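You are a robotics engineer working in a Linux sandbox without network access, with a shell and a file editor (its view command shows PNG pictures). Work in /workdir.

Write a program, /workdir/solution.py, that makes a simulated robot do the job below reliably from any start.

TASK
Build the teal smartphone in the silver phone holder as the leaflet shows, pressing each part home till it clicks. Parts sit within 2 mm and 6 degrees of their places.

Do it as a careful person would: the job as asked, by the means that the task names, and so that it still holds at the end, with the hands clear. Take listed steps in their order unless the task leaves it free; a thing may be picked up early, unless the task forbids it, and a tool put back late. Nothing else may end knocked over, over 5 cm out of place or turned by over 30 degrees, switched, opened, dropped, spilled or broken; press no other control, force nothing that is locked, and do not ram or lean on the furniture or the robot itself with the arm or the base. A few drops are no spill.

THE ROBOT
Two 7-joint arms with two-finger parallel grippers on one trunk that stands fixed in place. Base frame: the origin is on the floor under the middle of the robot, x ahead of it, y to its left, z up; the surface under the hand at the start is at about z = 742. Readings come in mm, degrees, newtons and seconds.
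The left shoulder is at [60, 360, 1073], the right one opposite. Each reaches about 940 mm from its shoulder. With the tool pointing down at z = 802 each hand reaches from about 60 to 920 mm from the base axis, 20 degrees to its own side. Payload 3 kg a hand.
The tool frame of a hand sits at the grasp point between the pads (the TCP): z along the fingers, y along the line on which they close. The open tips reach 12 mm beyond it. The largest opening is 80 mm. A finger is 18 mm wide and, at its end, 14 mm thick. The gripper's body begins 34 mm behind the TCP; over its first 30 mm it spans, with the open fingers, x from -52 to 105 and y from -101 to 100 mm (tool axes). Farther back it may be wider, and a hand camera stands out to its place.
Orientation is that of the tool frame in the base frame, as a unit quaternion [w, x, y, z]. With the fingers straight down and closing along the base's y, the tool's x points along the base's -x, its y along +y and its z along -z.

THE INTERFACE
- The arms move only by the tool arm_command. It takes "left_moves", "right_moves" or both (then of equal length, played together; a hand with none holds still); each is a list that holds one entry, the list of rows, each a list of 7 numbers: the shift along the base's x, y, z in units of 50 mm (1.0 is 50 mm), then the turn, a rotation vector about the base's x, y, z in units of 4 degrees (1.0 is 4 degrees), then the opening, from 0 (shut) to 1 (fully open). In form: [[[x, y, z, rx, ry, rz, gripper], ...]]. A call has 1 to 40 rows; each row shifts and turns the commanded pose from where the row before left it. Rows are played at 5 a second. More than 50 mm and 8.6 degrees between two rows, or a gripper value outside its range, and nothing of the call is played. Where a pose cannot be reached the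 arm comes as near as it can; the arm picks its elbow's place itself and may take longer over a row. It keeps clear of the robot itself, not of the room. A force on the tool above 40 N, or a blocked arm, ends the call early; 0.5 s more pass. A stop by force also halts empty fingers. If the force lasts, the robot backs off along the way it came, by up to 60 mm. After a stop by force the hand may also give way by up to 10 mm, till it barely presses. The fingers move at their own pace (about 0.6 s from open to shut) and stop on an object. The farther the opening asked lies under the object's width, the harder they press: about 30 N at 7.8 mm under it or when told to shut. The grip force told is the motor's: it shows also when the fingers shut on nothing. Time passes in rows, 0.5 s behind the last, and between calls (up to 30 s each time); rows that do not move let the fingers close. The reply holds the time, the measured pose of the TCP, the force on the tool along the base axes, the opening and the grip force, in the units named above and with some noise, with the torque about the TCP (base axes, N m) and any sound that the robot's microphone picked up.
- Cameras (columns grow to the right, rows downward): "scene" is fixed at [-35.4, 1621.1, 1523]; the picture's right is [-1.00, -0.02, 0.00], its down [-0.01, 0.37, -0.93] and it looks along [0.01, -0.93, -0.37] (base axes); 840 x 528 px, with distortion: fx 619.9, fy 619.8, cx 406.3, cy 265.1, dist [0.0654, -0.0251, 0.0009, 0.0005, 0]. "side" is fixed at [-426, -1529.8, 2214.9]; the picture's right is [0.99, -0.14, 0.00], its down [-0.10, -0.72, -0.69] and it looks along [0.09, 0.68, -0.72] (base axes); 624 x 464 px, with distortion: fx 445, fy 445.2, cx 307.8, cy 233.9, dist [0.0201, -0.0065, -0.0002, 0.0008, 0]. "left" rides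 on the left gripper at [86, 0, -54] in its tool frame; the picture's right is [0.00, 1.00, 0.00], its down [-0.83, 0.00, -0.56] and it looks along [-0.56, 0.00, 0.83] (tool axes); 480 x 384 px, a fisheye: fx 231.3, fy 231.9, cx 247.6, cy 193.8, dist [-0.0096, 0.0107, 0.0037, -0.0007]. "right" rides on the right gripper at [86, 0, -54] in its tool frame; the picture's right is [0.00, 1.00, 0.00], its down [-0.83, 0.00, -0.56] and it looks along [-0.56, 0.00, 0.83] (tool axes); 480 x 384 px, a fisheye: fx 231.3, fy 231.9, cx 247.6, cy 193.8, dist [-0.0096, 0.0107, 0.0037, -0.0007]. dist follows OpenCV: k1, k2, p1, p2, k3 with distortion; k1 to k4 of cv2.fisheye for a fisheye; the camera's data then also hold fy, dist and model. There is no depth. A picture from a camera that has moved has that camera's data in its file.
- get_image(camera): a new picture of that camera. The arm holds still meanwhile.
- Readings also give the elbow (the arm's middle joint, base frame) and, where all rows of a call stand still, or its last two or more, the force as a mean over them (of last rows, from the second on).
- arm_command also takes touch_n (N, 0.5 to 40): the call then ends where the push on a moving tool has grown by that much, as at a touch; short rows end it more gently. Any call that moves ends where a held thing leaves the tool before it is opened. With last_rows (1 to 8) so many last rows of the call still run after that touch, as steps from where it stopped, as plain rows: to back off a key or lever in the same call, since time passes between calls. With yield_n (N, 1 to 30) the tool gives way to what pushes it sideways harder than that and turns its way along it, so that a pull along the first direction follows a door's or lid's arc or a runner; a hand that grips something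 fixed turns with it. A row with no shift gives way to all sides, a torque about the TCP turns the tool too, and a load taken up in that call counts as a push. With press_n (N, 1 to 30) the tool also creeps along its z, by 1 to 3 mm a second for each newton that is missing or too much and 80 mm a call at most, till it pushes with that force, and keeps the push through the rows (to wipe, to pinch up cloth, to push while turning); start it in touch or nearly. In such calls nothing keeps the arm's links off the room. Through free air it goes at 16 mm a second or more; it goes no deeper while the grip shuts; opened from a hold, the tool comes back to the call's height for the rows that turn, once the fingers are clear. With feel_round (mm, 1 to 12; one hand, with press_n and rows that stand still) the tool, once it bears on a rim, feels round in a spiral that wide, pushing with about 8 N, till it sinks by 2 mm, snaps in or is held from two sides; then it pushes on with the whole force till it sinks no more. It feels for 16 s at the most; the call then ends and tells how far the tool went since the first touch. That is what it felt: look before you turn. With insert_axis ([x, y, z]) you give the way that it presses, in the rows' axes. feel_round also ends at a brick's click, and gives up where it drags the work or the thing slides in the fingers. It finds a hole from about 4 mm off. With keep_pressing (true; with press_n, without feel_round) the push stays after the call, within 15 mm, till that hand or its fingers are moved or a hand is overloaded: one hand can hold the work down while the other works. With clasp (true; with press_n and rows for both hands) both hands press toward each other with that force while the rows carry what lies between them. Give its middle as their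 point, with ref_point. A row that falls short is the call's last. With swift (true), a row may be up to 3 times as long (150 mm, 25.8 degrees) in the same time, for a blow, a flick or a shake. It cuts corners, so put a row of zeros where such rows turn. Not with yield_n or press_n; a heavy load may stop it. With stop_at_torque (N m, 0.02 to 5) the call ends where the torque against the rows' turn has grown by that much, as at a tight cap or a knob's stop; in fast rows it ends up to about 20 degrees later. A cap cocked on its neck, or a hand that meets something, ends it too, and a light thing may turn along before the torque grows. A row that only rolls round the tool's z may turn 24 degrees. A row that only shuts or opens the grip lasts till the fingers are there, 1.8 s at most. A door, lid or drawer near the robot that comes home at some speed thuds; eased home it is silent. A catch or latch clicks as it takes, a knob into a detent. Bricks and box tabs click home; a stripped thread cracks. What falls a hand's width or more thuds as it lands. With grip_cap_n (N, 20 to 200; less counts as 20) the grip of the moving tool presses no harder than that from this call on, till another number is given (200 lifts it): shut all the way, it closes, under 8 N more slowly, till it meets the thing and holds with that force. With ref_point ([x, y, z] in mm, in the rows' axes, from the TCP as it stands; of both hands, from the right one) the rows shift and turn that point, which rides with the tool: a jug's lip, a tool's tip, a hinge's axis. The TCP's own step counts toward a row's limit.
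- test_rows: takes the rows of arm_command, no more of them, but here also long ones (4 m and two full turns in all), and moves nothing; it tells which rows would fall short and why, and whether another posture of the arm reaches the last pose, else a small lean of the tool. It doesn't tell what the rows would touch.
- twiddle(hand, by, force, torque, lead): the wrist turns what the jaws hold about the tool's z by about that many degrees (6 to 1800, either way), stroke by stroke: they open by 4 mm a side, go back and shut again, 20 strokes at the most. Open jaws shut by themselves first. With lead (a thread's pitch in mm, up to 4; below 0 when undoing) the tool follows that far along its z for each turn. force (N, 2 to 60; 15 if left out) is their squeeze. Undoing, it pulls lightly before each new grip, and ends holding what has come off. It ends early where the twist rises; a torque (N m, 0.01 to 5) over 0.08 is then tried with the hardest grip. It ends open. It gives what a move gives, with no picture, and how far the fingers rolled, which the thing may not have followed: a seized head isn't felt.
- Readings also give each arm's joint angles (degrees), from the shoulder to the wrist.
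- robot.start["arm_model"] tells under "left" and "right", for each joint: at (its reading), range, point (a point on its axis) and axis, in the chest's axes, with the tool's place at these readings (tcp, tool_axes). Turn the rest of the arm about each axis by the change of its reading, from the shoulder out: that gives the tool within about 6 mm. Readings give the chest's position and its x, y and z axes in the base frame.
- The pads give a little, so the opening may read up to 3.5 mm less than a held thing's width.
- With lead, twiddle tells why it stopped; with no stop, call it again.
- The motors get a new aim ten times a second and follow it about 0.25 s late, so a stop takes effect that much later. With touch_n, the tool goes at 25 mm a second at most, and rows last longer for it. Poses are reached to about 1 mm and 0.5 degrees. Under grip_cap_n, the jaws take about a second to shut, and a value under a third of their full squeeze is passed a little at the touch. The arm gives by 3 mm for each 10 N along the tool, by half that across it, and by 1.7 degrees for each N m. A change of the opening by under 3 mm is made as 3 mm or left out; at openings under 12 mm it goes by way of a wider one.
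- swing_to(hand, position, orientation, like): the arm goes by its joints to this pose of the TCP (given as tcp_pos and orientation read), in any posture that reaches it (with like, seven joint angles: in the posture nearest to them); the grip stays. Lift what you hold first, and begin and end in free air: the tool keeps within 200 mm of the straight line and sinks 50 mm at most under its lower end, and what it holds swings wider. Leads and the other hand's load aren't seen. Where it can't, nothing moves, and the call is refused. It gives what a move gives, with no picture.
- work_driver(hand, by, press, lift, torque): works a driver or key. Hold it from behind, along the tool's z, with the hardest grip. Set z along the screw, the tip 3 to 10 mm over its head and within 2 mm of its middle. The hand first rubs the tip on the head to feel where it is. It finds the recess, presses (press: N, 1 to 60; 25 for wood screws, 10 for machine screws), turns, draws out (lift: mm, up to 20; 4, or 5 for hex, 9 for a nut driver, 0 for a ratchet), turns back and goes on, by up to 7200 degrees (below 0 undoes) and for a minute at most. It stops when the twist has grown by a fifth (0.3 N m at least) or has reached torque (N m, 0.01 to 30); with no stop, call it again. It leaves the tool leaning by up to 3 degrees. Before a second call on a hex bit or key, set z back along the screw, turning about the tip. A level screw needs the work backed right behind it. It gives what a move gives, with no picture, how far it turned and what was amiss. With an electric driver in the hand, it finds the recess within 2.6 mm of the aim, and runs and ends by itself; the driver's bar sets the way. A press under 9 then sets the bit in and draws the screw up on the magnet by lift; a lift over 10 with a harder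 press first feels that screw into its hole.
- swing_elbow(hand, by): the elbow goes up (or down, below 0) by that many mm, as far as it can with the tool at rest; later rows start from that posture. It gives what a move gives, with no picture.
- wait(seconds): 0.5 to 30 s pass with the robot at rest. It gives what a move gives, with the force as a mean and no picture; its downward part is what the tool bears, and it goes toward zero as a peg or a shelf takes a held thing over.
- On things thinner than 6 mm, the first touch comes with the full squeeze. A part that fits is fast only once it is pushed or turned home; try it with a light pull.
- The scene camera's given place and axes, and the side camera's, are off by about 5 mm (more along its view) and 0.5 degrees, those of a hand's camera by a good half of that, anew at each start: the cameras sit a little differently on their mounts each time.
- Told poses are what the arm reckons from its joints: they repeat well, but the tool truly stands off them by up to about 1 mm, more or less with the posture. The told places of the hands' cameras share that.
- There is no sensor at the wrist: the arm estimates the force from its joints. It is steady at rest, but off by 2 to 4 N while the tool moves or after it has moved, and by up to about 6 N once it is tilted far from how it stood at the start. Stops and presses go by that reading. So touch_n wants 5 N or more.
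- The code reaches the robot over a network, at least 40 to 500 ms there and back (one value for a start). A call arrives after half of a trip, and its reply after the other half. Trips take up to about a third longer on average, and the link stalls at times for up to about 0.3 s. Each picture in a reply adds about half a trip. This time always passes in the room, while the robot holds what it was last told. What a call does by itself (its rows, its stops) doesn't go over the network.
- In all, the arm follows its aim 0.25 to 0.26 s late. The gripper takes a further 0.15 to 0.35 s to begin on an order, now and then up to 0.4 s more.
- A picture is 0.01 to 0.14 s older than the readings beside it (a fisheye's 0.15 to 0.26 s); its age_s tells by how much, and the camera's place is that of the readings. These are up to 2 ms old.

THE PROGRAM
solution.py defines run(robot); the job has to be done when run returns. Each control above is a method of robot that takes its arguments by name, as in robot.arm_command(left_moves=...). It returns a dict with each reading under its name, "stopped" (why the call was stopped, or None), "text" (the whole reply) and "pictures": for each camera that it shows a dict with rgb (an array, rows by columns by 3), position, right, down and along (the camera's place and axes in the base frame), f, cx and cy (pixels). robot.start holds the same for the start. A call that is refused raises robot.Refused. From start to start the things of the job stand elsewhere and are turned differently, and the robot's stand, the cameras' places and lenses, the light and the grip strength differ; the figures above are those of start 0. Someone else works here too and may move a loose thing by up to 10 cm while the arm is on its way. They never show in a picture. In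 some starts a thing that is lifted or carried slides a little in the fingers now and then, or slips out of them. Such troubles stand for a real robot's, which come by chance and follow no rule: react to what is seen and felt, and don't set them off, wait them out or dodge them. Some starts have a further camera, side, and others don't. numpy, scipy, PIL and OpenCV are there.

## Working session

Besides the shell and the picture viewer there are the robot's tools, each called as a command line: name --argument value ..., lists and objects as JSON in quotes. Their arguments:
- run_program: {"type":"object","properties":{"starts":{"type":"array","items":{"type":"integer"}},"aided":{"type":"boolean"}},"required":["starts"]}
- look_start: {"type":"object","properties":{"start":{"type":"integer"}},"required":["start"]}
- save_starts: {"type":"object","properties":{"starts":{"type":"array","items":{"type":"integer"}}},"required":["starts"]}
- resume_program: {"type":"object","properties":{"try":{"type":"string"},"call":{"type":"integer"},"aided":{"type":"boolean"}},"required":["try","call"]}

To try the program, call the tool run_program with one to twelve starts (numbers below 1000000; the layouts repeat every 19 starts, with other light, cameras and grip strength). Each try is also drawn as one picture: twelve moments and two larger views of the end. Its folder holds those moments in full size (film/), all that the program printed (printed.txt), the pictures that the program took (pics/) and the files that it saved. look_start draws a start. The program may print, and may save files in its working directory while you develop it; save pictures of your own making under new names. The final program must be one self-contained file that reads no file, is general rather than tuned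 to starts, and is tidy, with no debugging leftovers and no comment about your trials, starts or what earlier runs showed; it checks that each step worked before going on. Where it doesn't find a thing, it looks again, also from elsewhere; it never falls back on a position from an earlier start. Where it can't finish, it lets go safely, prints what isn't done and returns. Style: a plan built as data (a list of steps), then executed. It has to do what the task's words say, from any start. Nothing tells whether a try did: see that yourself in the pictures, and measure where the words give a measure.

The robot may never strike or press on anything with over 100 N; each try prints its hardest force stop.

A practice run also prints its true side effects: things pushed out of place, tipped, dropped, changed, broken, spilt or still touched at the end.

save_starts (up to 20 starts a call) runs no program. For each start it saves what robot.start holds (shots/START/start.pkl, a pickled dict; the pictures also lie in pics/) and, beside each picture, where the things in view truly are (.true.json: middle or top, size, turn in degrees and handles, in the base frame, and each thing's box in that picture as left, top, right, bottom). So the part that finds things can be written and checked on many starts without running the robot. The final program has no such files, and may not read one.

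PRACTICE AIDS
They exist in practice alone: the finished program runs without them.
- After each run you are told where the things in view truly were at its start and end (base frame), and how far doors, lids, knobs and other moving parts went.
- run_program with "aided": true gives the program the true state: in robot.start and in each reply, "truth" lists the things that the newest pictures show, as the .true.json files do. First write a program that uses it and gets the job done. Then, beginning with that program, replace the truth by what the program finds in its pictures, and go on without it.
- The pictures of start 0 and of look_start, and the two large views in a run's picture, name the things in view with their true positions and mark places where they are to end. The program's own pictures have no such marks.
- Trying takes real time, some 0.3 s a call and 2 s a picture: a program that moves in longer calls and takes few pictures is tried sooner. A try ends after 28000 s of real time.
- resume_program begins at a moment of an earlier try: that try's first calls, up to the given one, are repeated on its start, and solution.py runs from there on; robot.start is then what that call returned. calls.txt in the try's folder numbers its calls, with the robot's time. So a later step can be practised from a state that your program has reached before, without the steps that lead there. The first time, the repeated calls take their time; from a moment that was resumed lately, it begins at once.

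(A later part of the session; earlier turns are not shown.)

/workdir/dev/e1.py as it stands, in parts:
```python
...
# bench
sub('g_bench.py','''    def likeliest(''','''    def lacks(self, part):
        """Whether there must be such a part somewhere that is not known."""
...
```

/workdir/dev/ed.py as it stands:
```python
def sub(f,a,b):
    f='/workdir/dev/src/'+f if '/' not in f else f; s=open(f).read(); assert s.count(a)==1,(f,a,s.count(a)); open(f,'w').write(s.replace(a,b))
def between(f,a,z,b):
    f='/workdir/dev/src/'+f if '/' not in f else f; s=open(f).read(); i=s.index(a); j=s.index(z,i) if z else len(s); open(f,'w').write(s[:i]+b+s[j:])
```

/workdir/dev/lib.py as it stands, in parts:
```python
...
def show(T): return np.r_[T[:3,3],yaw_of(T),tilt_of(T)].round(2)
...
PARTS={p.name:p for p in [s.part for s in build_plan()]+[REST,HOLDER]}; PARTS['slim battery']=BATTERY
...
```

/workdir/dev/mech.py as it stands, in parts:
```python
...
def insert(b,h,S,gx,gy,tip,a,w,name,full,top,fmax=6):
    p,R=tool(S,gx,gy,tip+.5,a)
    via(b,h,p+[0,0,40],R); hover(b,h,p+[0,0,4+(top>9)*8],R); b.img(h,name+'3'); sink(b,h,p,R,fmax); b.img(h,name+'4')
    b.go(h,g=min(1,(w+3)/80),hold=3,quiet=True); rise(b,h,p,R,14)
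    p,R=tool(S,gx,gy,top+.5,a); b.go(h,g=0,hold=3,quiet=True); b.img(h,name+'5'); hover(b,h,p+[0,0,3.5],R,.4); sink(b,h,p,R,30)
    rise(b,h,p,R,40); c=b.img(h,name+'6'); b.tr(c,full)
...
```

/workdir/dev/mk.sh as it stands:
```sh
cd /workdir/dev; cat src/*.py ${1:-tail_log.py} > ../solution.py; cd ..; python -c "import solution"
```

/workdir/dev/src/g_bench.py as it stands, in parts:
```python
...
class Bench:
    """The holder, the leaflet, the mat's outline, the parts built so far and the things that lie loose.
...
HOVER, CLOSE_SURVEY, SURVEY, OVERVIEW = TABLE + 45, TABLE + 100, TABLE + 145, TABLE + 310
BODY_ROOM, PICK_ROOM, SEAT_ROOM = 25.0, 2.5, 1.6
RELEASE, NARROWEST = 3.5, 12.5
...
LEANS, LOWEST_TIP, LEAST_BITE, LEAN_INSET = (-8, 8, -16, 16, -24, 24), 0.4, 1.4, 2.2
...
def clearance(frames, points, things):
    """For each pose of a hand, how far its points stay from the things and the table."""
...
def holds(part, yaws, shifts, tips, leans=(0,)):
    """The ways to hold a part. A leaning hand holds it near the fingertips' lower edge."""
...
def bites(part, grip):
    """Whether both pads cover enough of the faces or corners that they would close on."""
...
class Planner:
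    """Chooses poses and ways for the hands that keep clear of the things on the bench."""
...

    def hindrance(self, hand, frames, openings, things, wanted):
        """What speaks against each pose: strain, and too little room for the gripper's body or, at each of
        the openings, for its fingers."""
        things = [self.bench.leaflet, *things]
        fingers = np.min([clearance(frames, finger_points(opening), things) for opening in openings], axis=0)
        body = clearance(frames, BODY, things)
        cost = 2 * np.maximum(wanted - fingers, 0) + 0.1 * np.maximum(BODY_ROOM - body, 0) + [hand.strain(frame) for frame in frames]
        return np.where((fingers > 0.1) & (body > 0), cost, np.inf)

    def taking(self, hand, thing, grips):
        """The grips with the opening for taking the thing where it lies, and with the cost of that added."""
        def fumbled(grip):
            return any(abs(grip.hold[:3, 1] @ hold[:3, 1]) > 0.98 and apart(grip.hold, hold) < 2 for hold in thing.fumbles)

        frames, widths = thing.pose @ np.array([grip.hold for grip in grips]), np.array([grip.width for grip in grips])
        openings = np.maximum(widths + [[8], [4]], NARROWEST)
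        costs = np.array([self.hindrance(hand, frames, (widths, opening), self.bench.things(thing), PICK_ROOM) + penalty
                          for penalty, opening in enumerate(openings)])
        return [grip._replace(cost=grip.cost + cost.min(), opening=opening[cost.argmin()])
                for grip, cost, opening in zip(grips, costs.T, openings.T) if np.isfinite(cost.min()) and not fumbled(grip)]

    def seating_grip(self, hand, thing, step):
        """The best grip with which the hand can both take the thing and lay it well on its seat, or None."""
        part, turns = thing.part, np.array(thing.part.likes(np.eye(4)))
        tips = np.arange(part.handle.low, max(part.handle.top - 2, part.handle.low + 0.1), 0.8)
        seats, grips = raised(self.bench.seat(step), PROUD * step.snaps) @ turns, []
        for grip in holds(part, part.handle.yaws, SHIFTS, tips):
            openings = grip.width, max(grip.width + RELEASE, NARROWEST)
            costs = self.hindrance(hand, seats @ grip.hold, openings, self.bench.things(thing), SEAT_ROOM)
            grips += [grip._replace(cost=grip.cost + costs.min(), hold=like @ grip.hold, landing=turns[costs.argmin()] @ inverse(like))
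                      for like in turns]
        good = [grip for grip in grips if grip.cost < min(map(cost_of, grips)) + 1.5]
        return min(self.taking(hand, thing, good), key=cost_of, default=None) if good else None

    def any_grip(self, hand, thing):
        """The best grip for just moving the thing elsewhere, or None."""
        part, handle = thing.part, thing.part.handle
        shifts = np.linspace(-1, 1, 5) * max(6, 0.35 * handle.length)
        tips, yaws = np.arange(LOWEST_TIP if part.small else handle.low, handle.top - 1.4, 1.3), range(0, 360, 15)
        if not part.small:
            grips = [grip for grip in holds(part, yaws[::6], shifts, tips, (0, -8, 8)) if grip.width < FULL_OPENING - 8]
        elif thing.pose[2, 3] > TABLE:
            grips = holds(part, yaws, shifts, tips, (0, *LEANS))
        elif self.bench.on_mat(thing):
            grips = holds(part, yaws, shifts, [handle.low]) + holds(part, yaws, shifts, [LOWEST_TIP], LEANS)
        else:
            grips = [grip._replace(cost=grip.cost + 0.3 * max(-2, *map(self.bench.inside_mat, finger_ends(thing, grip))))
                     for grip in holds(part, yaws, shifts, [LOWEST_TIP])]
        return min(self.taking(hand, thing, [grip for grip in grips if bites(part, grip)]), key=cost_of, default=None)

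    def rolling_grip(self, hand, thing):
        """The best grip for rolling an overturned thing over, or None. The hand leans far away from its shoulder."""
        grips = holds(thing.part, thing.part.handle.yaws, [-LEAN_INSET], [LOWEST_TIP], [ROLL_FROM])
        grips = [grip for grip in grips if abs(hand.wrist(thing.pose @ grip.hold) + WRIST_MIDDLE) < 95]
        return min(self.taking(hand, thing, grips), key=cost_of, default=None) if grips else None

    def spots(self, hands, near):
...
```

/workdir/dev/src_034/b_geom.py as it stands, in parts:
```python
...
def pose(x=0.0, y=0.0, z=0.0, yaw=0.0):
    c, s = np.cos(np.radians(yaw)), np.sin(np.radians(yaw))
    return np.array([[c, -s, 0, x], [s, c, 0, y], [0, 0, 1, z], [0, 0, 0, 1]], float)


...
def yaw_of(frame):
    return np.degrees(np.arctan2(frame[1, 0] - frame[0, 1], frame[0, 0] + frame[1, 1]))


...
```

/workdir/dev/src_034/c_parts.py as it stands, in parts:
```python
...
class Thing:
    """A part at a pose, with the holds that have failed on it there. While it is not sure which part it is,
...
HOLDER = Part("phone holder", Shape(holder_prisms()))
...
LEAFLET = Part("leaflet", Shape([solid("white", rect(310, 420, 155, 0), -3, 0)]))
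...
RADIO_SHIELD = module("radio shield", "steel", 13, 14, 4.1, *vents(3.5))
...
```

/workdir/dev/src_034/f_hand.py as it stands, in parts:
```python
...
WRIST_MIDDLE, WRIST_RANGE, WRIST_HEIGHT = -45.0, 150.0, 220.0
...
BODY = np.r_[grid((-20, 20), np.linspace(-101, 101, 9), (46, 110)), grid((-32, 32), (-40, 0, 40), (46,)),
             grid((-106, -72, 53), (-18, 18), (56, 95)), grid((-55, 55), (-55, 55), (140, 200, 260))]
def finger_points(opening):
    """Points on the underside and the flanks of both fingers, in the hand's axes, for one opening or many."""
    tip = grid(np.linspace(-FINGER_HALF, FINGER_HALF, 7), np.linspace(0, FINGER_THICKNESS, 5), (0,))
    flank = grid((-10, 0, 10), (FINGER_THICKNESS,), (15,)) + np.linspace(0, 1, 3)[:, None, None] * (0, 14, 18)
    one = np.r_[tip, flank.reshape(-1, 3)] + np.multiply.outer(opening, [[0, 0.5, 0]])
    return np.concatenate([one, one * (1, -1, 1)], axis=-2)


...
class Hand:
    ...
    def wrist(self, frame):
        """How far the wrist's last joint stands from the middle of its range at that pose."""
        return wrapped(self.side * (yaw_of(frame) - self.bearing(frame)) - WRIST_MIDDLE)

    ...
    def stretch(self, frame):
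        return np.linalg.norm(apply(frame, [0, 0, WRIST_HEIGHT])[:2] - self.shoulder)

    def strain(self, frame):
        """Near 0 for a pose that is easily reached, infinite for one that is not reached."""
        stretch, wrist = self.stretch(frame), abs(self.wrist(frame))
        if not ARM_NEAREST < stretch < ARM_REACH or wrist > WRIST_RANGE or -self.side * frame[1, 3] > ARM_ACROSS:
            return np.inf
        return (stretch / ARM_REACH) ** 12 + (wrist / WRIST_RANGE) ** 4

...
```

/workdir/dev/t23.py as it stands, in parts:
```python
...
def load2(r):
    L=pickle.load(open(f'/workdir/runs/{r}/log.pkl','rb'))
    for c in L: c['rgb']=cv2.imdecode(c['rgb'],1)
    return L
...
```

run_program --starts '[21,59,78,97,116,3,33,34,27,31]' --aided true

```text
start 21: the program ran to its end; ended at 372 s after 155 calls; force stops 0; side effects: none; picture: runs/035_start21/film.png
truly, at the start (base frame, mm): phone frame middle [580.0, 172.0, 745.0], turned 120.0 degrees; main board middle [737.0, 28.0, 756.0], turned -87.0 degrees; charging board middle [511.0, -102.0, 745.0], turned 4.0 degrees; processor shield middle [540.0, -463.0, 744.0], turned 56.0 degrees; earpiece middle [493.0, 2.0, 745.0], turned -83.0 degrees; main camera middle [522.0, -171.0, 745.0], turned 63.0 degrees; wide camera middle [589.0, -470.0, 745.0], turned 24.0 degrees; zoom camera middle [708.0, -314.0, 745.0], turned 48.0 degrees; loudspeaker middle [536.0, -353.0, 745.0], turned -179.0 degrees; vibration unit middle [589.0, -60.0, 744.0], turned -1.0 degrees; slim battery middle [733.0, 118.0, 756.0], turned -87.0 degrees; back cover middle [618.0, 33.0, 748.0], turned 82.0 degrees; lens cap middle [756.0, -489.0, 744.0], turned -11.0 degrees; lens cap middle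 [481.0, -423.0, 743.0], turned 23.0 degrees; fingerprint reader middle [587.0, -356.0, 744.0], turned -129.0 degrees; board rest middle [737.0, 28.0, 747.0], turned -87.0 degrees
truly, at the end (base frame, mm): phone frame middle [580.0, 172.0, 745.0], turned 120.0 degrees; main board middle [737.0, 28.0, 756.0], turned -87.0 degrees; charging board middle [511.0, -102.0, 745.0], turned 4.0 degrees; processor shield middle [540.0, -463.0, 744.0], turned 56.0 degrees; radio shield middle [602.0, -106.0, 744.0], turned 162.0 degrees; earpiece middle [493.0, 2.0, 745.0], turned -83.0 degrees; main camera middle [522.0, -171.0, 745.0], turned 63.0 degrees; loudspeaker middle [536.0, -353.0, 745.0], turned -179.0 degrees; vibration unit middle [589.0, -60.0, 744.0], turned -1.0 degrees; slim battery middle [733.0, 118.0, 756.0], turned -87.0 degrees; back cover middle [618.0, 33.0, 748.0], turned 82.0 degrees; lens cap middle [481.0, -423.0, 743.0], turned 23.0 degrees; fingerprint reader middle [587.0, -356.0, 744.0], turned -129.0 degrees; cleaning caddy middle [535.0, 465.0, 757.0], turned -90.0 degrees; spray cap middle [720.0, 500.0, 756.0], turned -90.0 degrees; swab tube middle [717.0, 435.0, 784.0], turned -90.0 degrees
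radio shield [[868.5, -408.8, 742.0, 96.7, 0.0], 'ok']
headphone port [[603.5, -598.3, 742.0, 139.5, 0.0], 'ok']
 {} t 372.0 real 626 cpu 100

start 59: the program ran to its end; ended at 341 s after 169 calls; force stops 0; side effects: none; picture: runs/035_start59/film.png
truly, at the start (base frame, mm): phone frame middle [580.0, 172.0, 745.0], turned 120.0 degrees; main board middle [737.0, 28.0, 756.0], turned -87.0 degrees; charging board middle [511.0, -102.0, 745.0], turned 4.0 degrees; processor shield middle [540.0, -463.0, 744.0], turned 56.0 degrees; earpiece middle [493.0, 2.0, 745.0], turned -83.0 degrees; main camera middle [522.0, -171.0, 745.0], turned 63.0 degrees; wide camera middle [589.0, -470.0, 745.0], turned 24.0 degrees; loudspeaker middle [536.0, -353.0, 745.0], turned -179.0 degrees; vibration unit middle [589.0, -60.0, 744.0], turned -1.0 degrees; headphone port middle [604.0, -598.0, 745.0], turned -41.0 degrees; slim battery middle [733.0, 118.0, 756.0], turned -87.0 degrees; back cover middle [618.0, 33.0, 748.0], turned 82.0 degrees; lens cap middle [481.0, -423.0, 743.0], turned 23.0 degrees; lens cap middle [561.0, -530.0, 744.0], turned 84.0 degrees; fingerprint reader middle [587.0, -356.0, 744.0], turned -129.0 degrees; board rest middle [737.0, 28.0, 747.0], turned -87.0 degrees
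truly, at the end (base frame, mm): phone frame middle [580.0, 172.0, 745.0], turned 120.0 degrees; main board middle [737.0, 28.0, 756.0], turned -87.0 degrees; charging board middle [511.0, -102.0, 745.0], turned 4.0 degrees; processor shield middle [540.0, -463.0, 744.0], turned 56.0 degrees; radio shield middle [602.0, -105.0, 744.0], turned 161.0 degrees; earpiece middle [513.0, -19.0, 745.0], turned 96.0 degrees; main camera middle [522.0, -171.0, 745.0], turned 63.0 degrees; zoom camera middle [708.0, -314.0, 745.0], turned 48.0 degrees; loudspeaker middle [536.0, -353.0, 745.0], turned -179.0 degrees; vibration unit middle [589.0, -60.0, 744.0], turned -1.0 degrees; slim battery middle [733.0, 118.0, 756.0], turned -87.0 degrees; back cover middle [618.0, 33.0, 748.0], turned 82.0 degrees; lens cap middle [756.0, -489.0, 744.0], turned -11.0 degrees; lens cap middle [481.0, -423.0, 743.0], turned 23.0 degrees; fingerprint reader middle [587.0, -356.0, 744.0], turned -129.0 degrees; cleaning caddy middle [535.0, 465.0, 757.0], turned -90.0 degrees
radio shield [[868.5, -408.3, 742.0, 97.7, 0.0], 'ok']
earpiece [[492.1, 3.3, 742.0, 96.4, 0.0], 'ok']
 {} t 340.5 real 661 cpu 109

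start 78: the program ran to its end; ended at 410 s after 182 calls; force stops 0; side effects: none; picture: runs/035_start78/film.png
truly, at the start (base frame, mm): phone frame middle [580.0, 172.0, 745.0], turned 120.0 degrees; main board middle [737.0, 28.0, 756.0], turned -87.0 degrees; charging board middle [511.0, -102.0, 745.0], turned 4.0 degrees; processor shield middle [540.0, -463.0, 744.0], turned 56.0 degrees; earpiece middle [493.0, 2.0, 745.0], turned -83.0 degrees; main camera middle [522.0, -171.0, 745.0], turned 63.0 degrees; wide camera middle [589.0, -470.0, 745.0], turned 24.0 degrees; zoom camera middle [708.0, -314.0, 745.0], turned 48.0 degrees; loudspeaker middle [536.0, -353.0, 745.0], turned -179.0 degrees; vibration unit middle [589.0, -60.0, 744.0], turned -1.0 degrees; slim battery middle [733.0, 118.0, 756.0], turned -87.0 degrees; back cover middle [618.0, 33.0, 748.0], turned 82.0 degrees; lens cap middle [756.0, -489.0, 744.0], turned -11.0 degrees; lens cap middle [481.0, -423.0, 743.0], turned 23.0 degrees; lens cap middle [561.0, -530.0, 744.0], turned 84.0 degrees; fingerprint reader middle [587.0, -356.0, 744.0], turned -129.0 degrees
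truly, at the end (base frame, mm): phone frame middle [580.0, 172.0, 745.0], turned 120.0 degrees; main board middle [737.0, 28.0, 756.0], turned -87.0 degrees; charging board middle [511.0, -102.0, 745.0], turned 4.0 degrees; processor shield middle [540.0, -463.0, 744.0], turned 56.0 degrees; earpiece middle [516.0, -20.0, 745.0], turned 95.0 degrees; main camera middle [522.0, -171.0, 745.0], turned 63.0 degrees; zoom camera middle [708.0, -314.0, 745.0], turned 48.0 degrees; loudspeaker middle [536.0, -353.0, 745.0], turned -179.0 degrees; vibration unit middle [589.0, -60.0, 744.0], turned -1.0 degrees; slim battery middle [733.0, 118.0, 756.0], turned -87.0 degrees; back cover middle [618.0, 33.0, 748.0], turned 82.0 degrees; lens cap middle [756.0, -489.0, 744.0], turned -11.0 degrees; lens cap middle [481.0, -423.0, 743.0], turned 23.0 degrees; fingerprint reader middle [587.0, -356.0, 744.0], turned -129.0 degrees; cleaning caddy middle [535.0, 465.0, 757.0], turned -90.0 degrees; screen cleaner bottle middle [720.0, 565.0, 791.0], turned -90.0 degrees
radio shield [[869.6, -407.8, 742.0, 97.8, 0.0], 'there is no way to grip the radio shield', [869.4, -407.7, 742.0, 97.6, 0.0], 'there is no way to grip the radio shield', [869.4, -407.7, 742.0, 97.4, 0.0], 'there is no way to grip the radio shield', [869.6, -407.7, 742.0, 97.8, 0.0], 'there is no way to grip the radio shield']
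headphone port [[604.1, -597.8, 742.0, 139.2, 0.0], 'ok']
earpiece [[494.8, 3.1, 742.0, 97.2, 0.0], 'ok']
 {} t 409.5 real 688 cpu 112

start 97: the program ran to its end; ended at 330 s after 140 calls; force stops 0; side effects: none; picture: runs/035_start97/film.png
truly, at the start (base frame, mm): phone frame middle [580.0, 172.0, 745.0], turned 120.0 degrees; main board middle [737.0, 28.0, 756.0], turned -87.0 degrees; charging board middle [511.0, -103.0, 745.0], turned 4.0 degrees; processor shield middle [540.0, -463.0, 744.0], turned 56.0 degrees; earpiece middle [493.0, 2.0, 745.0], turned -83.0 degrees; main camera middle [522.0, -171.0, 745.0], turned 63.0 degrees; wide camera middle [588.0, -471.0, 745.0], turned 24.0 degrees; zoom camera middle [708.0, -314.0, 745.0], turned 48.0 degrees; loudspeaker middle [536.0, -353.0, 745.0], turned -179.0 degrees; vibration unit middle [589.0, -60.0, 744.0], turned -1.0 degrees; headphone port middle [604.0, -598.0, 745.0], turned -41.0 degrees; slim battery middle [733.0, 118.0, 756.0], turned -87.0 degrees; back cover middle [618.0, 33.0, 748.0], turned 82.0 degrees; lens cap middle [481.0, -423.0, 743.0], turned 23.0 degrees; lens cap middle [561.0, -530.0, 744.0], turned 84.0 degrees; fingerprint reader middle [587.0, -357.0, 744.0], turned -129.0 degrees
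truly, at the end (base frame, mm): phone frame middle [580.0, 172.0, 745.0], turned 120.0 degrees; main board middle [737.0, 28.0, 756.0], turned -87.0 degrees; charging board middle [511.0, -103.0, 745.0], turned 4.0 degrees; processor shield middle [540.0, -463.0, 744.0], turned 56.0 degrees; earpiece middle [493.0, 2.0, 745.0], turned -83.0 degrees; main camera middle [522.0, -171.0, 745.0], turned 63.0 degrees; zoom camera middle [708.0, -314.0, 745.0], turned 48.0 degrees; loudspeaker middle [536.0, -353.0, 745.0], turned -179.0 degrees; slim battery middle [733.0, 118.0, 756.0], turned -87.0 degrees; back cover middle [618.0, 33.0, 748.0], turned 82.0 degrees; lens cap middle [481.0, -423.0, 743.0], turned 23.0 degrees; fingerprint reader middle [587.0, -357.0, 744.0], turned -129.0 degrees; cleaning caddy middle [535.0, 465.0, 757.0], turned -90.0 degrees; screen cleaner bottle middle [720.0, 565.0, 791.0], turned -90.0 degrees; spray cap middle [720.0, 500.0, 756.0], turned -90.0 degrees; swab tube middle [717.0, 435.0, 784.0], turned -90.0 degrees
radio shield [[868.7, -407.8, 742.0, 97.9, 0.0], 'there is no way to grip the radio shield', [868.5, -407.7, 742.0, 97.8, 0.0], 'there is no way to grip the radio shield', [868.6, -407.8, 742.0, 97.7, 0.0], 'there is no way to grip the radio shield', [868.6, -407.7, 742.0, 97.9, 0.0], 'there is no way to grip the radio shield']
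headphone port [[603.6, -597.3, 742.0, 139.4, 0.0], 'ok']
 {} t 329.9 real 630 cpu 108

start 116: the program ran to its end; ended at 273 s after 123 calls; force stops 0; side effects: none; picture: runs/035_start116/film.png
truly, at the start (base frame, mm): phone frame middle [580.0, 172.0, 745.0], turned 120.0 degrees; main board middle [737.0, 28.0, 756.0], turned -87.0 degrees; charging board middle [511.0, -102.0, 745.0], turned 4.0 degrees; processor shield middle [540.0, -463.0, 744.0], turned 56.0 degrees; radio shield middle [869.0, -408.0, 744.0], turned 98.0 degrees; earpiece middle [493.0, 2.0, 745.0], turned -83.0 degrees; main camera middle [522.0, -171.0, 745.0], turned 63.0 degrees; wide camera middle [589.0, -470.0, 745.0], turned 24.0 degrees; zoom camera middle [708.0, -314.0, 745.0], turned 48.0 degrees; loudspeaker middle [536.0, -353.0, 745.0], turned -179.0 degrees; vibration unit middle [589.0, -60.0, 744.0], turned -1.0 degrees; headphone port middle [604.0, -598.0, 745.0], turned -41.0 degrees; slim battery middle [733.0, 118.0, 756.0], turned -87.0 degrees; back cover middle [618.0, 33.0, 748.0], turned 82.0 degrees; lens cap middle [481.0, -423.0, 743.0], turned 23.0 degrees; lens cap middle [561.0, -530.0, 744.0], turned 84.0 degrees
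truly, at the end (base frame, mm): phone frame middle [580.0, 172.0, 745.0], turned 120.0 degrees; main board middle [737.0, 28.0, 756.0], turned -87.0 degrees; charging board middle [511.0, -102.0, 745.0], turned 4.0 degrees; processor shield middle [540.0, -463.0, 744.0], turned 56.0 degrees; radio shield middle [602.0, -105.0, 744.0], turned 161.0 degrees; earpiece middle [493.0, 2.0, 745.0], turned -83.0 degrees; main camera middle [522.0, -171.0, 745.0], turned 63.0 degrees; zoom camera middle [708.0, -314.0, 745.0], turned 48.0 degrees; loudspeaker middle [536.0, -353.0, 745.0], turned -179.0 degrees; vibration unit middle [589.0, -60.0, 744.0], turned -1.0 degrees; slim battery middle [733.0, 118.0, 756.0], turned -87.0 degrees; back cover middle [618.0, 33.0, 748.0], turned 82.0 degrees; lens cap middle [481.0, -423.0, 743.0], turned 23.0 degrees; fingerprint reader middle [587.0, -356.0, 744.0], turned -129.0 degrees; cleaning caddy middle [535.0, 465.0, 757.0], turned -90.0 degrees; screen cleaner bottle middle [720.0, 565.0, 791.0], turned -90.0 degrees
radio shield [[868.0, -410.2, 742.0, 97.8, 0.0], 'ok']
 {} t 273.2 real 641 cpu 112

start 3: the program ran to its end; ended at 330 s after 172 calls; force stops 0; side effects: none; picture: runs/035_start3/film.png
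truly, at the start (base frame, mm): phone frame middle [403.0, 4.0, 745.0], turned -2.0 degrees; main board middle [593.0, 174.0, 756.0], turned -90.0 degrees; charging board middle [436.0, -254.0, 745.0], turned -91.0 degrees; processor shield middle [614.0, -15.0, 744.0], turned -99.0 degrees; radio shield middle [535.0, -344.0, 744.0], turned -131.0 degrees; earpiece middle [400.0, -118.0, 745.0], turned -2.0 degrees; main camera middle [599.0, -425.0, 745.0], turned 94.0 degrees; wide camera middle [416.0, -355.0, 745.0], turned -4.0 degrees; zoom camera middle [520.0, -174.0, 745.0], turned -158.0 degrees; loudspeaker middle [684.0, -199.0, 745.0], turned 179.0 degrees; vibration unit middle [452.0, -394.0, 744.0], turned 149.0 degrees; headphone port middle [397.0, -183.0, 745.0], turned 138.0 degrees; slim battery middle [594.0, 264.0, 756.0], turned -90.0 degrees; back cover middle [455.0, 206.0, 748.0], turned -15.0 degrees; lens cap middle [428.0, -171.0, 744.0], turned 71.0 degrees; lens cap middle [394.0, -423.0, 744.0], turned 142.0 degrees
truly, at the end (base frame, mm): phone frame middle [403.0, 4.0, 745.0], turned -2.0 degrees; main board middle [593.0, 174.0, 756.0], turned -90.0 degrees; charging board middle [436.0, -254.0, 745.0], turned -91.0 degrees; processor shield middle [510.0, 73.0, 744.0], turned -46.0 degrees; radio shield middle [535.0, -344.0, 744.0], turned -131.0 degrees; earpiece middle [400.0, -118.0, 745.0], turned -2.0 degrees; main camera middle [599.0, -425.0, 745.0], turned 94.0 degrees; wide camera middle [416.0, -355.0, 745.0], turned -4.0 degrees; zoom camera middle [520.0, -174.0, 745.0], turned -158.0 degrees; loudspeaker middle [510.0, 23.0, 745.0], turned 174.0 degrees; vibration unit middle [452.0, -394.0, 744.0], turned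 149.0 degrees; headphone port middle [397.0, -183.0, 745.0], turned 138.0 degrees; slim battery middle [594.0, 264.0, 756.0], turned -90.0 degrees; back cover middle [455.0, 206.0, 748.0], turned -15.0 degrees; lens cap middle [428.0, -171.0, 744.0], turned 71.0 degrees; lens cap middle [394.0, -423.0, 744.0], turned 142.0 degrees
loudspeaker [[684.6, -199.1, 742.0, -1.4, 0.0], 'ok']
processor shield [[615.0, -15.4, 742.0, 80.2, 0.0], 'ok']
 {} t 330.3 real 635 cpu 108

start 33: the program ran to its end; ended at 211 s after 99 calls; force stops 0; side effects: none; picture: runs/035_start33/film.png
truly, at the start (base frame, mm): phone frame middle [443.0, 339.0, 745.0], turned -92.0 degrees; main board middle [604.0, 230.0, 756.0], turned -105.0 degrees; charging board middle [431.0, -76.0, 750.0], turned -29.0 degrees; processor shield middle [581.0, -301.0, 744.0], turned 39.0 degrees; radio shield middle [381.0, -121.0, 744.0], turned 69.0 degrees; earpiece middle [546.0, -159.0, 745.0], turned -157.0 degrees; main camera middle [571.0, -121.0, 745.0], turned -31.0 degrees; wide camera middle [482.0, -274.0, 745.0], turned -49.0 degrees; zoom camera middle [649.0, 53.0, 745.0], turned -22.0 degrees; loudspeaker middle [613.0, -133.0, 745.0], turned 47.0 degrees; vibration unit middle [347.0, -363.0, 744.0], turned 63.0 degrees; slim battery middle [627.0, 317.0, 756.0], turned -105.0 degrees; back cover middle [423.0, 70.0, 748.0], turned 119.0 degrees; lens cap middle [504.0, -143.0, 744.0], turned 34.0 degrees; lens cap middle [413.0, -169.0, 744.0], turned 106.0 degrees; fingerprint reader middle [502.0, -191.0, 744.0], turned -148.0 degrees
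truly, at the end (base frame, mm): phone frame middle [443.0, 339.0, 745.0], turned -92.0 degrees; main board middle [604.0, 230.0, 756.0], turned -105.0 degrees; charging board middle [431.0, -76.0, 750.0], turned -29.0 degrees; processor shield middle [581.0, -301.0, 744.0], turned 39.0 degrees; radio shield middle [381.0, -121.0, 744.0], turned 69.0 degrees; earpiece middle [546.0, -159.0, 745.0], turned -157.0 degrees; main camera middle [571.0, -121.0, 745.0], turned -31.0 degrees; wide camera middle [482.0, -274.0, 745.0], turned -49.0 degrees; zoom camera middle [649.0, 53.0, 745.0], turned -22.0 degrees; loudspeaker middle [613.0, -133.0, 745.0], turned 47.0 degrees; vibration unit middle [347.0, -363.0, 744.0], turned 63.0 degrees; slim battery middle [627.0, 317.0, 756.0], turned -105.0 degrees; back cover middle [423.0, 70.0, 748.0], turned 119.0 degrees; lens cap middle [504.0, -143.0, 744.0], turned 34.0 degrees; lens cap middle [647.0, -56.0, 744.0], turned -61.0 degrees; lens cap middle [413.0, -169.0, 744.0], turned 106.0 degrees
 {} t 211.4 real 534 cpu 106

start 34: the program ran to its end; ended at 267 s after 138 calls; force stops 0; side effects: none; picture: runs/035_start34/film.png
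truly, at the start (base frame, mm): phone frame middle [602.0, 28.0, 745.0], turned 121.0 degrees; main board middle [749.0, 181.0, 756.0], turned -84.0 degrees; charging board middle [608.0, -147.0, 745.0], turned 156.0 degrees; processor shield middle [621.0, -269.0, 744.0], turned 18.0 degrees; radio shield middle [802.0, -270.0, 744.0], turned 63.0 degrees; earpiece middle [510.0, -338.0, 745.0], turned 157.0 degrees; main camera middle [635.0, -306.0, 745.0], turned 166.0 degrees; wide camera middle [595.0, -329.0, 745.0], turned -66.0 degrees; zoom camera middle [502.0, -96.0, 745.0], turned 102.0 degrees; loudspeaker middle [740.0, -194.0, 745.0], turned -171.0 degrees; vibration unit middle [692.0, -224.0, 744.0], turned 2.0 degrees; headphone port middle [497.0, -261.0, 745.0], turned 24.0 degrees; slim battery middle [740.0, 271.0, 756.0], turned -84.0 degrees; back cover middle [617.0, 234.0, 748.0], turned -1.0 degrees; lens cap middle [664.0, -398.0, 744.0], turned -5.0 degrees; lens cap middle [546.0, -246.0, 744.0], turned 163.0 degrees
truly, at the end (base frame, mm): phone frame middle [602.0, 28.0, 745.0], turned 121.0 degrees; main board middle [749.0, 181.0, 756.0], turned -84.0 degrees; charging board middle [608.0, -147.0, 745.0], turned 156.0 degrees; processor shield middle [621.0, -269.0, 744.0], turned 18.0 degrees; earpiece middle [510.0, -338.0, 745.0], turned 157.0 degrees; main camera middle [635.0, -306.0, 745.0], turned 166.0 degrees; wide camera middle [595.0, -329.0, 745.0], turned -66.0 degrees; zoom camera middle [502.0, -96.0, 745.0], turned 102.0 degrees; loudspeaker middle [740.0, -194.0, 745.0], turned -171.0 degrees; headphone port middle [497.0, -261.0, 745.0], turned 24.0 degrees; slim battery middle [740.0, 271.0, 756.0],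 turned -84.0 degrees; back cover middle [617.0, 234.0, 748.0], turned -1.0 degrees; lens cap middle [579.0, 114.0, 744.0], turned -58.0 degrees; lens cap middle [546.0, -246.0, 744.0], turned 163.0 degrees; fingerprint reader middle [514.0, -158.0, 744.0], turned -126.0 degrees; cleaning caddy middle [535.0, 565.0, 757.0], turned -90.0 degrees
lens cap [[800.3, -26.0, 742.0, -1.8, 0.0], 'ok']
 {} t 267.3 real 600 cpu 105

start 27: the program ran to its end; ended at 357 s after 171 calls; force stops 0; side effects: none; picture: runs/035_start27/film.png
truly, at the start (base frame, mm): phone frame middle [443.0, 70.0, 745.0], turned 151.0 degrees; main board middle [622.0, 194.0, 756.0], turned -96.0 degrees; charging board middle [510.0, -169.0, 745.0], turned -101.0 degrees; processor shield middle [421.0, -130.0, 744.0], turned -32.0 degrees; radio shield middle [529.0, -86.0, 744.0], turned 32.0 degrees; earpiece middle [450.0, -335.0, 745.0], turned 102.0 degrees; main camera middle [651.0, -297.0, 745.0], turned 81.0 degrees; wide camera middle [656.0, -369.0, 745.0], turned 18.0 degrees; zoom camera middle [714.0, -173.0, 745.0], turned 42.0 degrees; loudspeaker middle [590.0, -182.0, 745.0], turned 159.0 degrees; vibration unit middle [587.0, 31.0, 744.0], turned 59.0 degrees; slim battery middle [632.0, 284.0, 756.0], turned -96.0 degrees; back cover middle [474.0, 282.0, 748.0], turned 47.0 degrees; lens cap middle [594.0, -348.0, 744.0], turned -127.0 degrees; lens cap middle [542.0, 50.0, 744.0], turned 28.0 degrees; fingerprint reader middle [539.0, 90.0, 744.0], turned 22.0 degrees
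truly, at the end (base frame, mm): phone frame middle [443.0, 70.0, 745.0], turned 151.0 degrees; main board middle [622.0, 194.0, 756.0], turned -96.0 degrees; charging board middle [510.0, -169.0, 745.0], turned -101.0 degrees; processor shield middle [421.0, -130.0, 744.0], turned -32.0 degrees; earpiece middle [450.0, -335.0, 745.0], turned 102.0 degrees; main camera middle [651.0, -297.0, 745.0], turned 81.0 degrees; zoom camera middle [461.0, -229.0, 745.0], turned 49.0 degrees; loudspeaker middle [590.0, -182.0, 745.0], turned 159.0 degrees; vibration unit middle [587.0, 31.0, 744.0], turned 59.0 degrees; slim battery middle [632.0, 284.0, 756.0], turned -96.0 degrees; back cover middle [474.0, 282.0, 748.0], turned 47.0 degrees; lens cap middle [542.0, 50.0, 744.0], turned 28.0 degrees; fingerprint reader middle [539.0, 90.0, 744.0], turned 22.0 degrees; cleaning caddy middle [435.0, 615.0, 757.0], turned -90.0 degrees; dust brush middle [615.0, 525.0, 793.0], turned -90.0 degrees; swab tube middle [617.0, 585.0, 784.0], turned -90.0 degrees
zoom camera [[714.4, -172.6, 742.0, 41.3, 0.0], 'ok']
radio shield [[529.6, -86.1, 742.0, 31.0, 0.0], 'ok']
 {} t 356.4 real 666 cpu 107

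start 31: the program ran to its end; ended at 332 s after 135 calls; force stops 0; side effects: none; picture: runs/035_start31/film.png
truly, at the start (base frame, mm): phone frame middle [508.0, 35.0, 745.0], turned -94.0 degrees; main board middle [643.0, 171.0, 756.0], turned -95.0 degrees; charging board middle [428.0, 39.0, 748.0], turned -112.0 degrees; processor shield middle [640.0, -20.0, 744.0], turned 34.0 degrees; radio shield middle [630.0, -310.0, 744.0], turned -12.0 degrees; earpiece middle [715.0, -212.0, 745.0], turned 80.0 degrees; main camera middle [640.0, -223.0, 745.0], turned 79.0 degrees; wide camera middle [596.0, -154.0, 745.0], turned -128.0 degrees; zoom camera middle [404.0, -423.0, 745.0], turned -36.0 degrees; loudspeaker middle [591.0, -222.0, 745.0], turned -164.0 degrees; vibration unit middle [398.0, -148.0, 744.0], turned -84.0 degrees; headphone port middle [569.0, -166.0, 745.0], turned 3.0 degrees; slim battery middle [651.0, 261.0, 756.0], turned -95.0 degrees; back cover middle [491.0, 175.0, 748.0], turned 125.0 degrees; lens cap middle [571.0, -276.0, 744.0], turned 50.0 degrees; lens cap middle [632.0, -165.0, 744.0], turned 22.0 degrees
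truly, at the end (base frame, mm): phone frame middle [508.0, 35.0, 745.0], turned -94.0 degrees; main board middle [643.0, 171.0, 756.0], turned -95.0 degrees; charging board middle [428.0, 39.0, 748.0], turned -112.0 degrees; processor shield middle [516.0, -201.0, 744.0], turned -47.0 degrees; radio shield middle [630.0, -310.0, 744.0], turned -12.0 degrees; main camera middle [640.0, -223.0, 745.0], turned 79.0 degrees; wide camera middle [596.0, -154.0, 745.0], turned -128.0 degrees; zoom camera middle [404.0, -423.0, 745.0], turned -36.0 degrees; loudspeaker middle [591.0, -222.0, 745.0], turned -164.0 degrees; vibration unit middle [398.0, -148.0, 744.0], turned -84.0 degrees; headphone port middle [569.0, -166.0, 745.0], turned 3.0 degrees; slim battery middle [651.0, 261.0, 756.0], turned -95.0 degrees; back cover middle [491.0, 175.0, 748.0], turned 125.0 degrees; lens cap middle [444.0, -97.0, 744.0], turned 175.0 degrees; fingerprint reader middle [565.0, -318.0, 744.0], turned -17.0 degrees; cleaning caddy middle [435.0, 565.0, 757.0], turned -90.0 degrees
processor shield [[639.9, -19.5, 742.0, 34.5, 0.0], 'ok']
 {} t 331.7 real 622 cpu 109
```

```bash
cd /workdir/dev; grep -h 'cal right' ../runs/03[45]_start{21,40,59,78,97,116}/events.txt 2>/dev/null| cut -c50-; grep -h 'pick radio' ../runs/035_start{21,59,116}/events.txt; cat > t36.py <<'E'
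from t23 import *
class H(Hand):
    def __init__(s,name): s.name=name; s.side=1 if name=='left' else -1; s.shoulder=np.array([60.,s.side*360.])
def bench(b):
    B=Bench(Thing(HOLDER,b['holder']),Thing(LEAFLET,b['leaflet'])); B.mat=b['mat']; B.built=[Thing(PARTS[n],T) for n,T in b['built']]
    B.loose=[Thing(PARTS[n],T) for n,T,m in b['loose']]; return B
if __name__=='__main__':
  for r in ('035_start21','035_start78','035_start97'):
    L=load2(r); B=bench(L[33]['bench']); t=[t for t in B.loose if t.part is RADIO_SHIELD][0]; h=H('right'); print(r,show(t.pose),show(B.leaflet.pose))
    rows=[]
    for lean in (-8,-16,-20,-24,-27,16,24,32,40,45):
        for yaw in np.arange(0,360,7.5):
            g=holds(t.part,[yaw],[0],[LOWEST_TIP],[lean])[0]; F=t.pose@g.hold
            rows.append((round(float(clearance([F],BODY,[B.leaflet])[0]),1),lean,round(yaw_of(F)),round(h.stretch(F)),round(h.wrist(F)),round(g.play,1),bites(t.part,g)))
    rows=[x for x in rows if x[3]<795 and abs(x[4])<155]; rows.sort(reverse=True)
    for x in rows[:12]: print('  ',x)
E
python t36.py
```

```text
] [679.8, -180.4, 742.0, -90.3, 0.0] [795.1, -164.2, 742.0, 4.0, 58.0]
] [679.8, -180.3, 742.0, -89.8, 0.0] [795.2, -164.1, 742.0, 4.0, 58.0]
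] [681.1, -180.6, 742.0, -90.3, 0.0] [797.7, -168.4, 742.0, 3.9, 58.0]
] [680.0, -179.7, 742.0, -89.8, 0.0] [798.7, -158.8, 742.0, 4.1, 58.0]
] [680.8, -179.6, 742.0, -89.6, 0.0] [796.7, -162.7, 742.0, 2.0, 58.0]
] [680.2, -179.9, 742.0, -89.4, 0.0] [795.1, -162.9, 742.0, 2.0, 58.0]
] [679.8, -181.0, 742.0, -90.4, 0.0] [795.9, -161.7, 742.0, 2.0, 58.0]
33   pick radio shield cost 10.0 hold [4.3, -4.3, 4.1, -45.0, 24.0] seatyaw False 19.1 27.1
33   pick radio shield cost 9.3 hold [4.3, -4.3, 4.1, -45.0, 24.0] seatyaw False 19.1 27.1
33   pick radio shield cost 9.8 hold [4.3, -4.3, 4.1, -45.0, 24.0] seatyaw False 19.1 27.1
035_start21 [ 603.31 -106.48  742.    160.72    0.  ] [ 795.16 -164.13  742.      4.05   58.  ]
   (87.2, -8, 176, 621, -105, np.float64(2.9), False)
   (87.2, -8, 168, 619, -98, np.float64(1.6), False)
   (87.2, -8, 161, 617, -90, np.float64(-0.0), True)
   (87.2, -8, 153, 615, -83, np.float64(1.6), False)
   (87.2, -8, 146, 612, -75, np.float64(2.9), False)
   (87.2, -8, 138, 609, -68, np.float64(3.9), False)
   (87.2, -8, 131, 606, -60, np.float64(4.6), False)
   (87.2, -8, 123, 603, -53, np.float64(5.0), True)
   (87.2, -8, 116, 600, -45, np.float64(6.1), True)
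   (87.2, -8, 108, 597, -38, np.float64(5.8), True)
   (87.2, -8, 101, 594, -30, np.float64(5.3), False)
   (87.2, -8, 93, 591, -23, np.float64(4.4), False)
035_start78 [ 869.64 -407.77  742.     97.76    0.  ] [ 796.65 -162.69  742.01    2.04   58.  ]
   (8.9, 45, -112, 775, 154, np.float64(4.6), False)
   (4.9, -27, 68, 786, -26, np.float64(4.6), True)
   (4.6, -27, 60, 774, -18, np.float64(5.0), True)
   (1.8, -27, 53, 763, -11, np.float64(6.1), True)
   (1.3, -24, 68, 788, -26, np.float64(4.6), True)
   (1.1, -24, 60, 778, -18, np.float64(5.0), True)
   (-0.6, 40, -112, 778, 154, np.float64(4.6), False)
   (-0.6, -24, 53, 768, -11, np.float64(6.1), True)
   (-0.8, -27, 45, 752, -3, np.float64(5.8), True)
   (-3.0, -24, 45, 758, -3, np.float64(5.8), True)
   (-3.3, -20, 60, 783, -18, np.float64(5.0), True)
   (-3.5, -20, 68, 791, -26, np.float64(4.6), True)
035_start97 [ 868.72 -407.76  742.     97.9     0.  ] [ 795.12 -162.92  741.97    2.     58.  ]
   (8.5, 45, -112, 775, 154, np.float64(4.6), False)
   (4.7, -27, 68, 785, -26, np.float64(4.6), True)
   (4.3, -27, 60, 773, -18, np.float64(5.0), True)
   (1.6, -27, 53, 762, -11, np.float64(6.1), True)
   (1.0, -24, 68, 787, -26, np.float64(4.6), True)
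   (0.9, -24, 60, 777, -18, np.float64(5.0), True)
   (-0.8, -24, 53, 767, -11, np.float64(6.1), True)
   (-0.9, 40, -112, 777, 154, np.float64(4.6), False)
   (-1.0, -27, 45, 751, -3, np.float64(5.8), True)
   (-3.2, -24, 45, 758, -3, np.float64(5.8), True)
   (-3.6, -20, 60, 782, -18, np.float64(5.0), True)
   (-3.8, -20, 68, 791, -26, np.float64(4.6), True)
```

```bash
cd /workdir/dev; cat > /tmp/e2.py <<'E'
import sys; sys.path.insert(0,'/workdir/dev')
from ed import *
sub('g_bench.py','BODY_ROOM, PICK_ROOM, SEAT_ROOM = 25.0, 2.5, 1.6','BODY_ROOM, BODY_LEEWAY, PICK_ROOM, SEAT_ROOM = 25.0, 8.0, 2.5, 1.6')
between('g_bench.py','    def hindrance(','        def fumbled(','''    def hindrance(self, hand, frames, openings, things, wanted, leeway=0.0):
        """What speaks against each pose: strain, and too little room for the gripper's body or, at each of
        the openings, for its fingers. The body's outline is generous, and the leeway may cut into it."""
        things = [self.bench.leaflet, *things]
        fingers = np.min([clearance(frames, finger_points(opening), things) for opening in openings], axis=0)
        body = clearance(frames, BODY, things)
        cost = 2 * np.maximum(wanted - fingers, 0) + 0.1 * np.maximum(BODY_ROOM - body, 0) + 2 * np.maximum(-body, 0)
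        return np.where((fingers > 0.1) & (body > -leeway), cost + [hand.strain(frame) for frame in frames], np.inf)

    def taking(self, hand, thing, grips, leeway=0.0):
        """The cheapest of the grips for taking the thing where it lies, with the opening for that, or None."""
''')
between('g_bench.py','        frames, widths = thing.pose @','    def seating_grip(','''        grips = [grip for grip in grips if not fumbled(grip)]
        if not grips:
            return None
        frames, widths = thing.pose @ np.array([grip.hold for grip in grips]), np.array([grip.width for grip in grips])
        openings = np.maximum(widths + [[8], [4]], NARROWEST)
        costs = np.array([self.hindrance(hand, frames, (widths, opening), self.bench.things(thing), PICK_ROOM, leeway) + penalty
                          for penalty, opening in enumerate(openings)])
        return min((grip._replace(cost=grip.cost + cost.min(), opening=opening[cost.argmin()])
                    for grip, cost, opening in zip(grips, costs.T, openings.T) if np.isfinite(cost.min())), key=cost_of, default=None)

''')
sub('g_bench.py','''        good = [grip for grip in grips if grip.cost < min(map(cost_of, grips)) + 1.5]
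        return min(self.taking(hand, thing, good), key=cost_of, default=None) if good else None
''','''        least = min(map(cost_of, grips))
        return self.taking(hand, thing, [grip for grip in grips if grip.cost < least + 1.5])
''')
sub('g_bench.py','''        return min(self.taking(hand, thing, [grip for grip in grips if bites(part, grip)]), key=cost_of, default=None)
''','''        return self.taking(hand, thing, [grip for grip in grips if bites(part, grip)], BODY_LEEWAY)
''')
sub('g_bench.py','''        grips = [grip for grip in grips if abs(hand.wrist(thing.pose @ grip.hold) + WRIST_MIDDLE) < 95]
        return min(self.taking(hand, thing, grips), key=cost_of, default=None) if grips else None
''','''        return self.taking(hand, thing, [grip for grip in grips if abs(hand.wrist(thing.pose @ grip.hold) + WRIST_MIDDLE) < 95])
''')
E
python /tmp/e2.py; sh mk.sh; python - <<'E'
from t36 import *
for r in ('035_start78','035_start97'):
    L=load2(r); B=bench(L[33]['bench']); t=[t for t in B.loose if t.part is RADIO_SHIELD][0]; h=H('right')
    for dx,dy in ((0,0),(2,2),(0,4),(4,0)):
        t2=Thing(t.part,pose(dx,dy)@t.pose); B.loose=[t2]; g=Planner(B).any_grip(h,t2); print(r,dx,dy,g and (round(g.cost,1),show(t2.pose@g.hold)))
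E
rm -rf src_036; cp -r src src_036
```

```text
035_start78 0 0 (np.float64(11.3), array([ 873.28, -402.97,  746.06,   52.76,   24.  ]))
035_start78 2 2 (np.float64(15.4), array([ 875.28, -400.97,  746.06,   52.76,   24.  ]))
035_start78 0 4 (np.float64(19.7), array([ 873.28, -398.97,  746.06,   52.76,   24.  ]))
035_start78 4 0 (np.float64(11.1), array([ 877.28, -402.97,  746.06,   52.76,   24.  ]))
035_start97 0 0 (np.float64(11.7), array([ 872.35, -402.96,  746.06,   52.9 ,   24.  ]))
035_start97 2 2 (np.float64(15.8), array([ 874.35, -400.96,  746.06,   52.9 ,   24.  ]))
035_start97 0 4 (np.float64(20.1), array([ 872.35, -398.96,  746.06,   52.9 ,   24.  ]))
035_start97 4 0 (np.float64(11.5), array([ 876.35, -402.96,  746.06,   52.9 ,   24.  ]))
```

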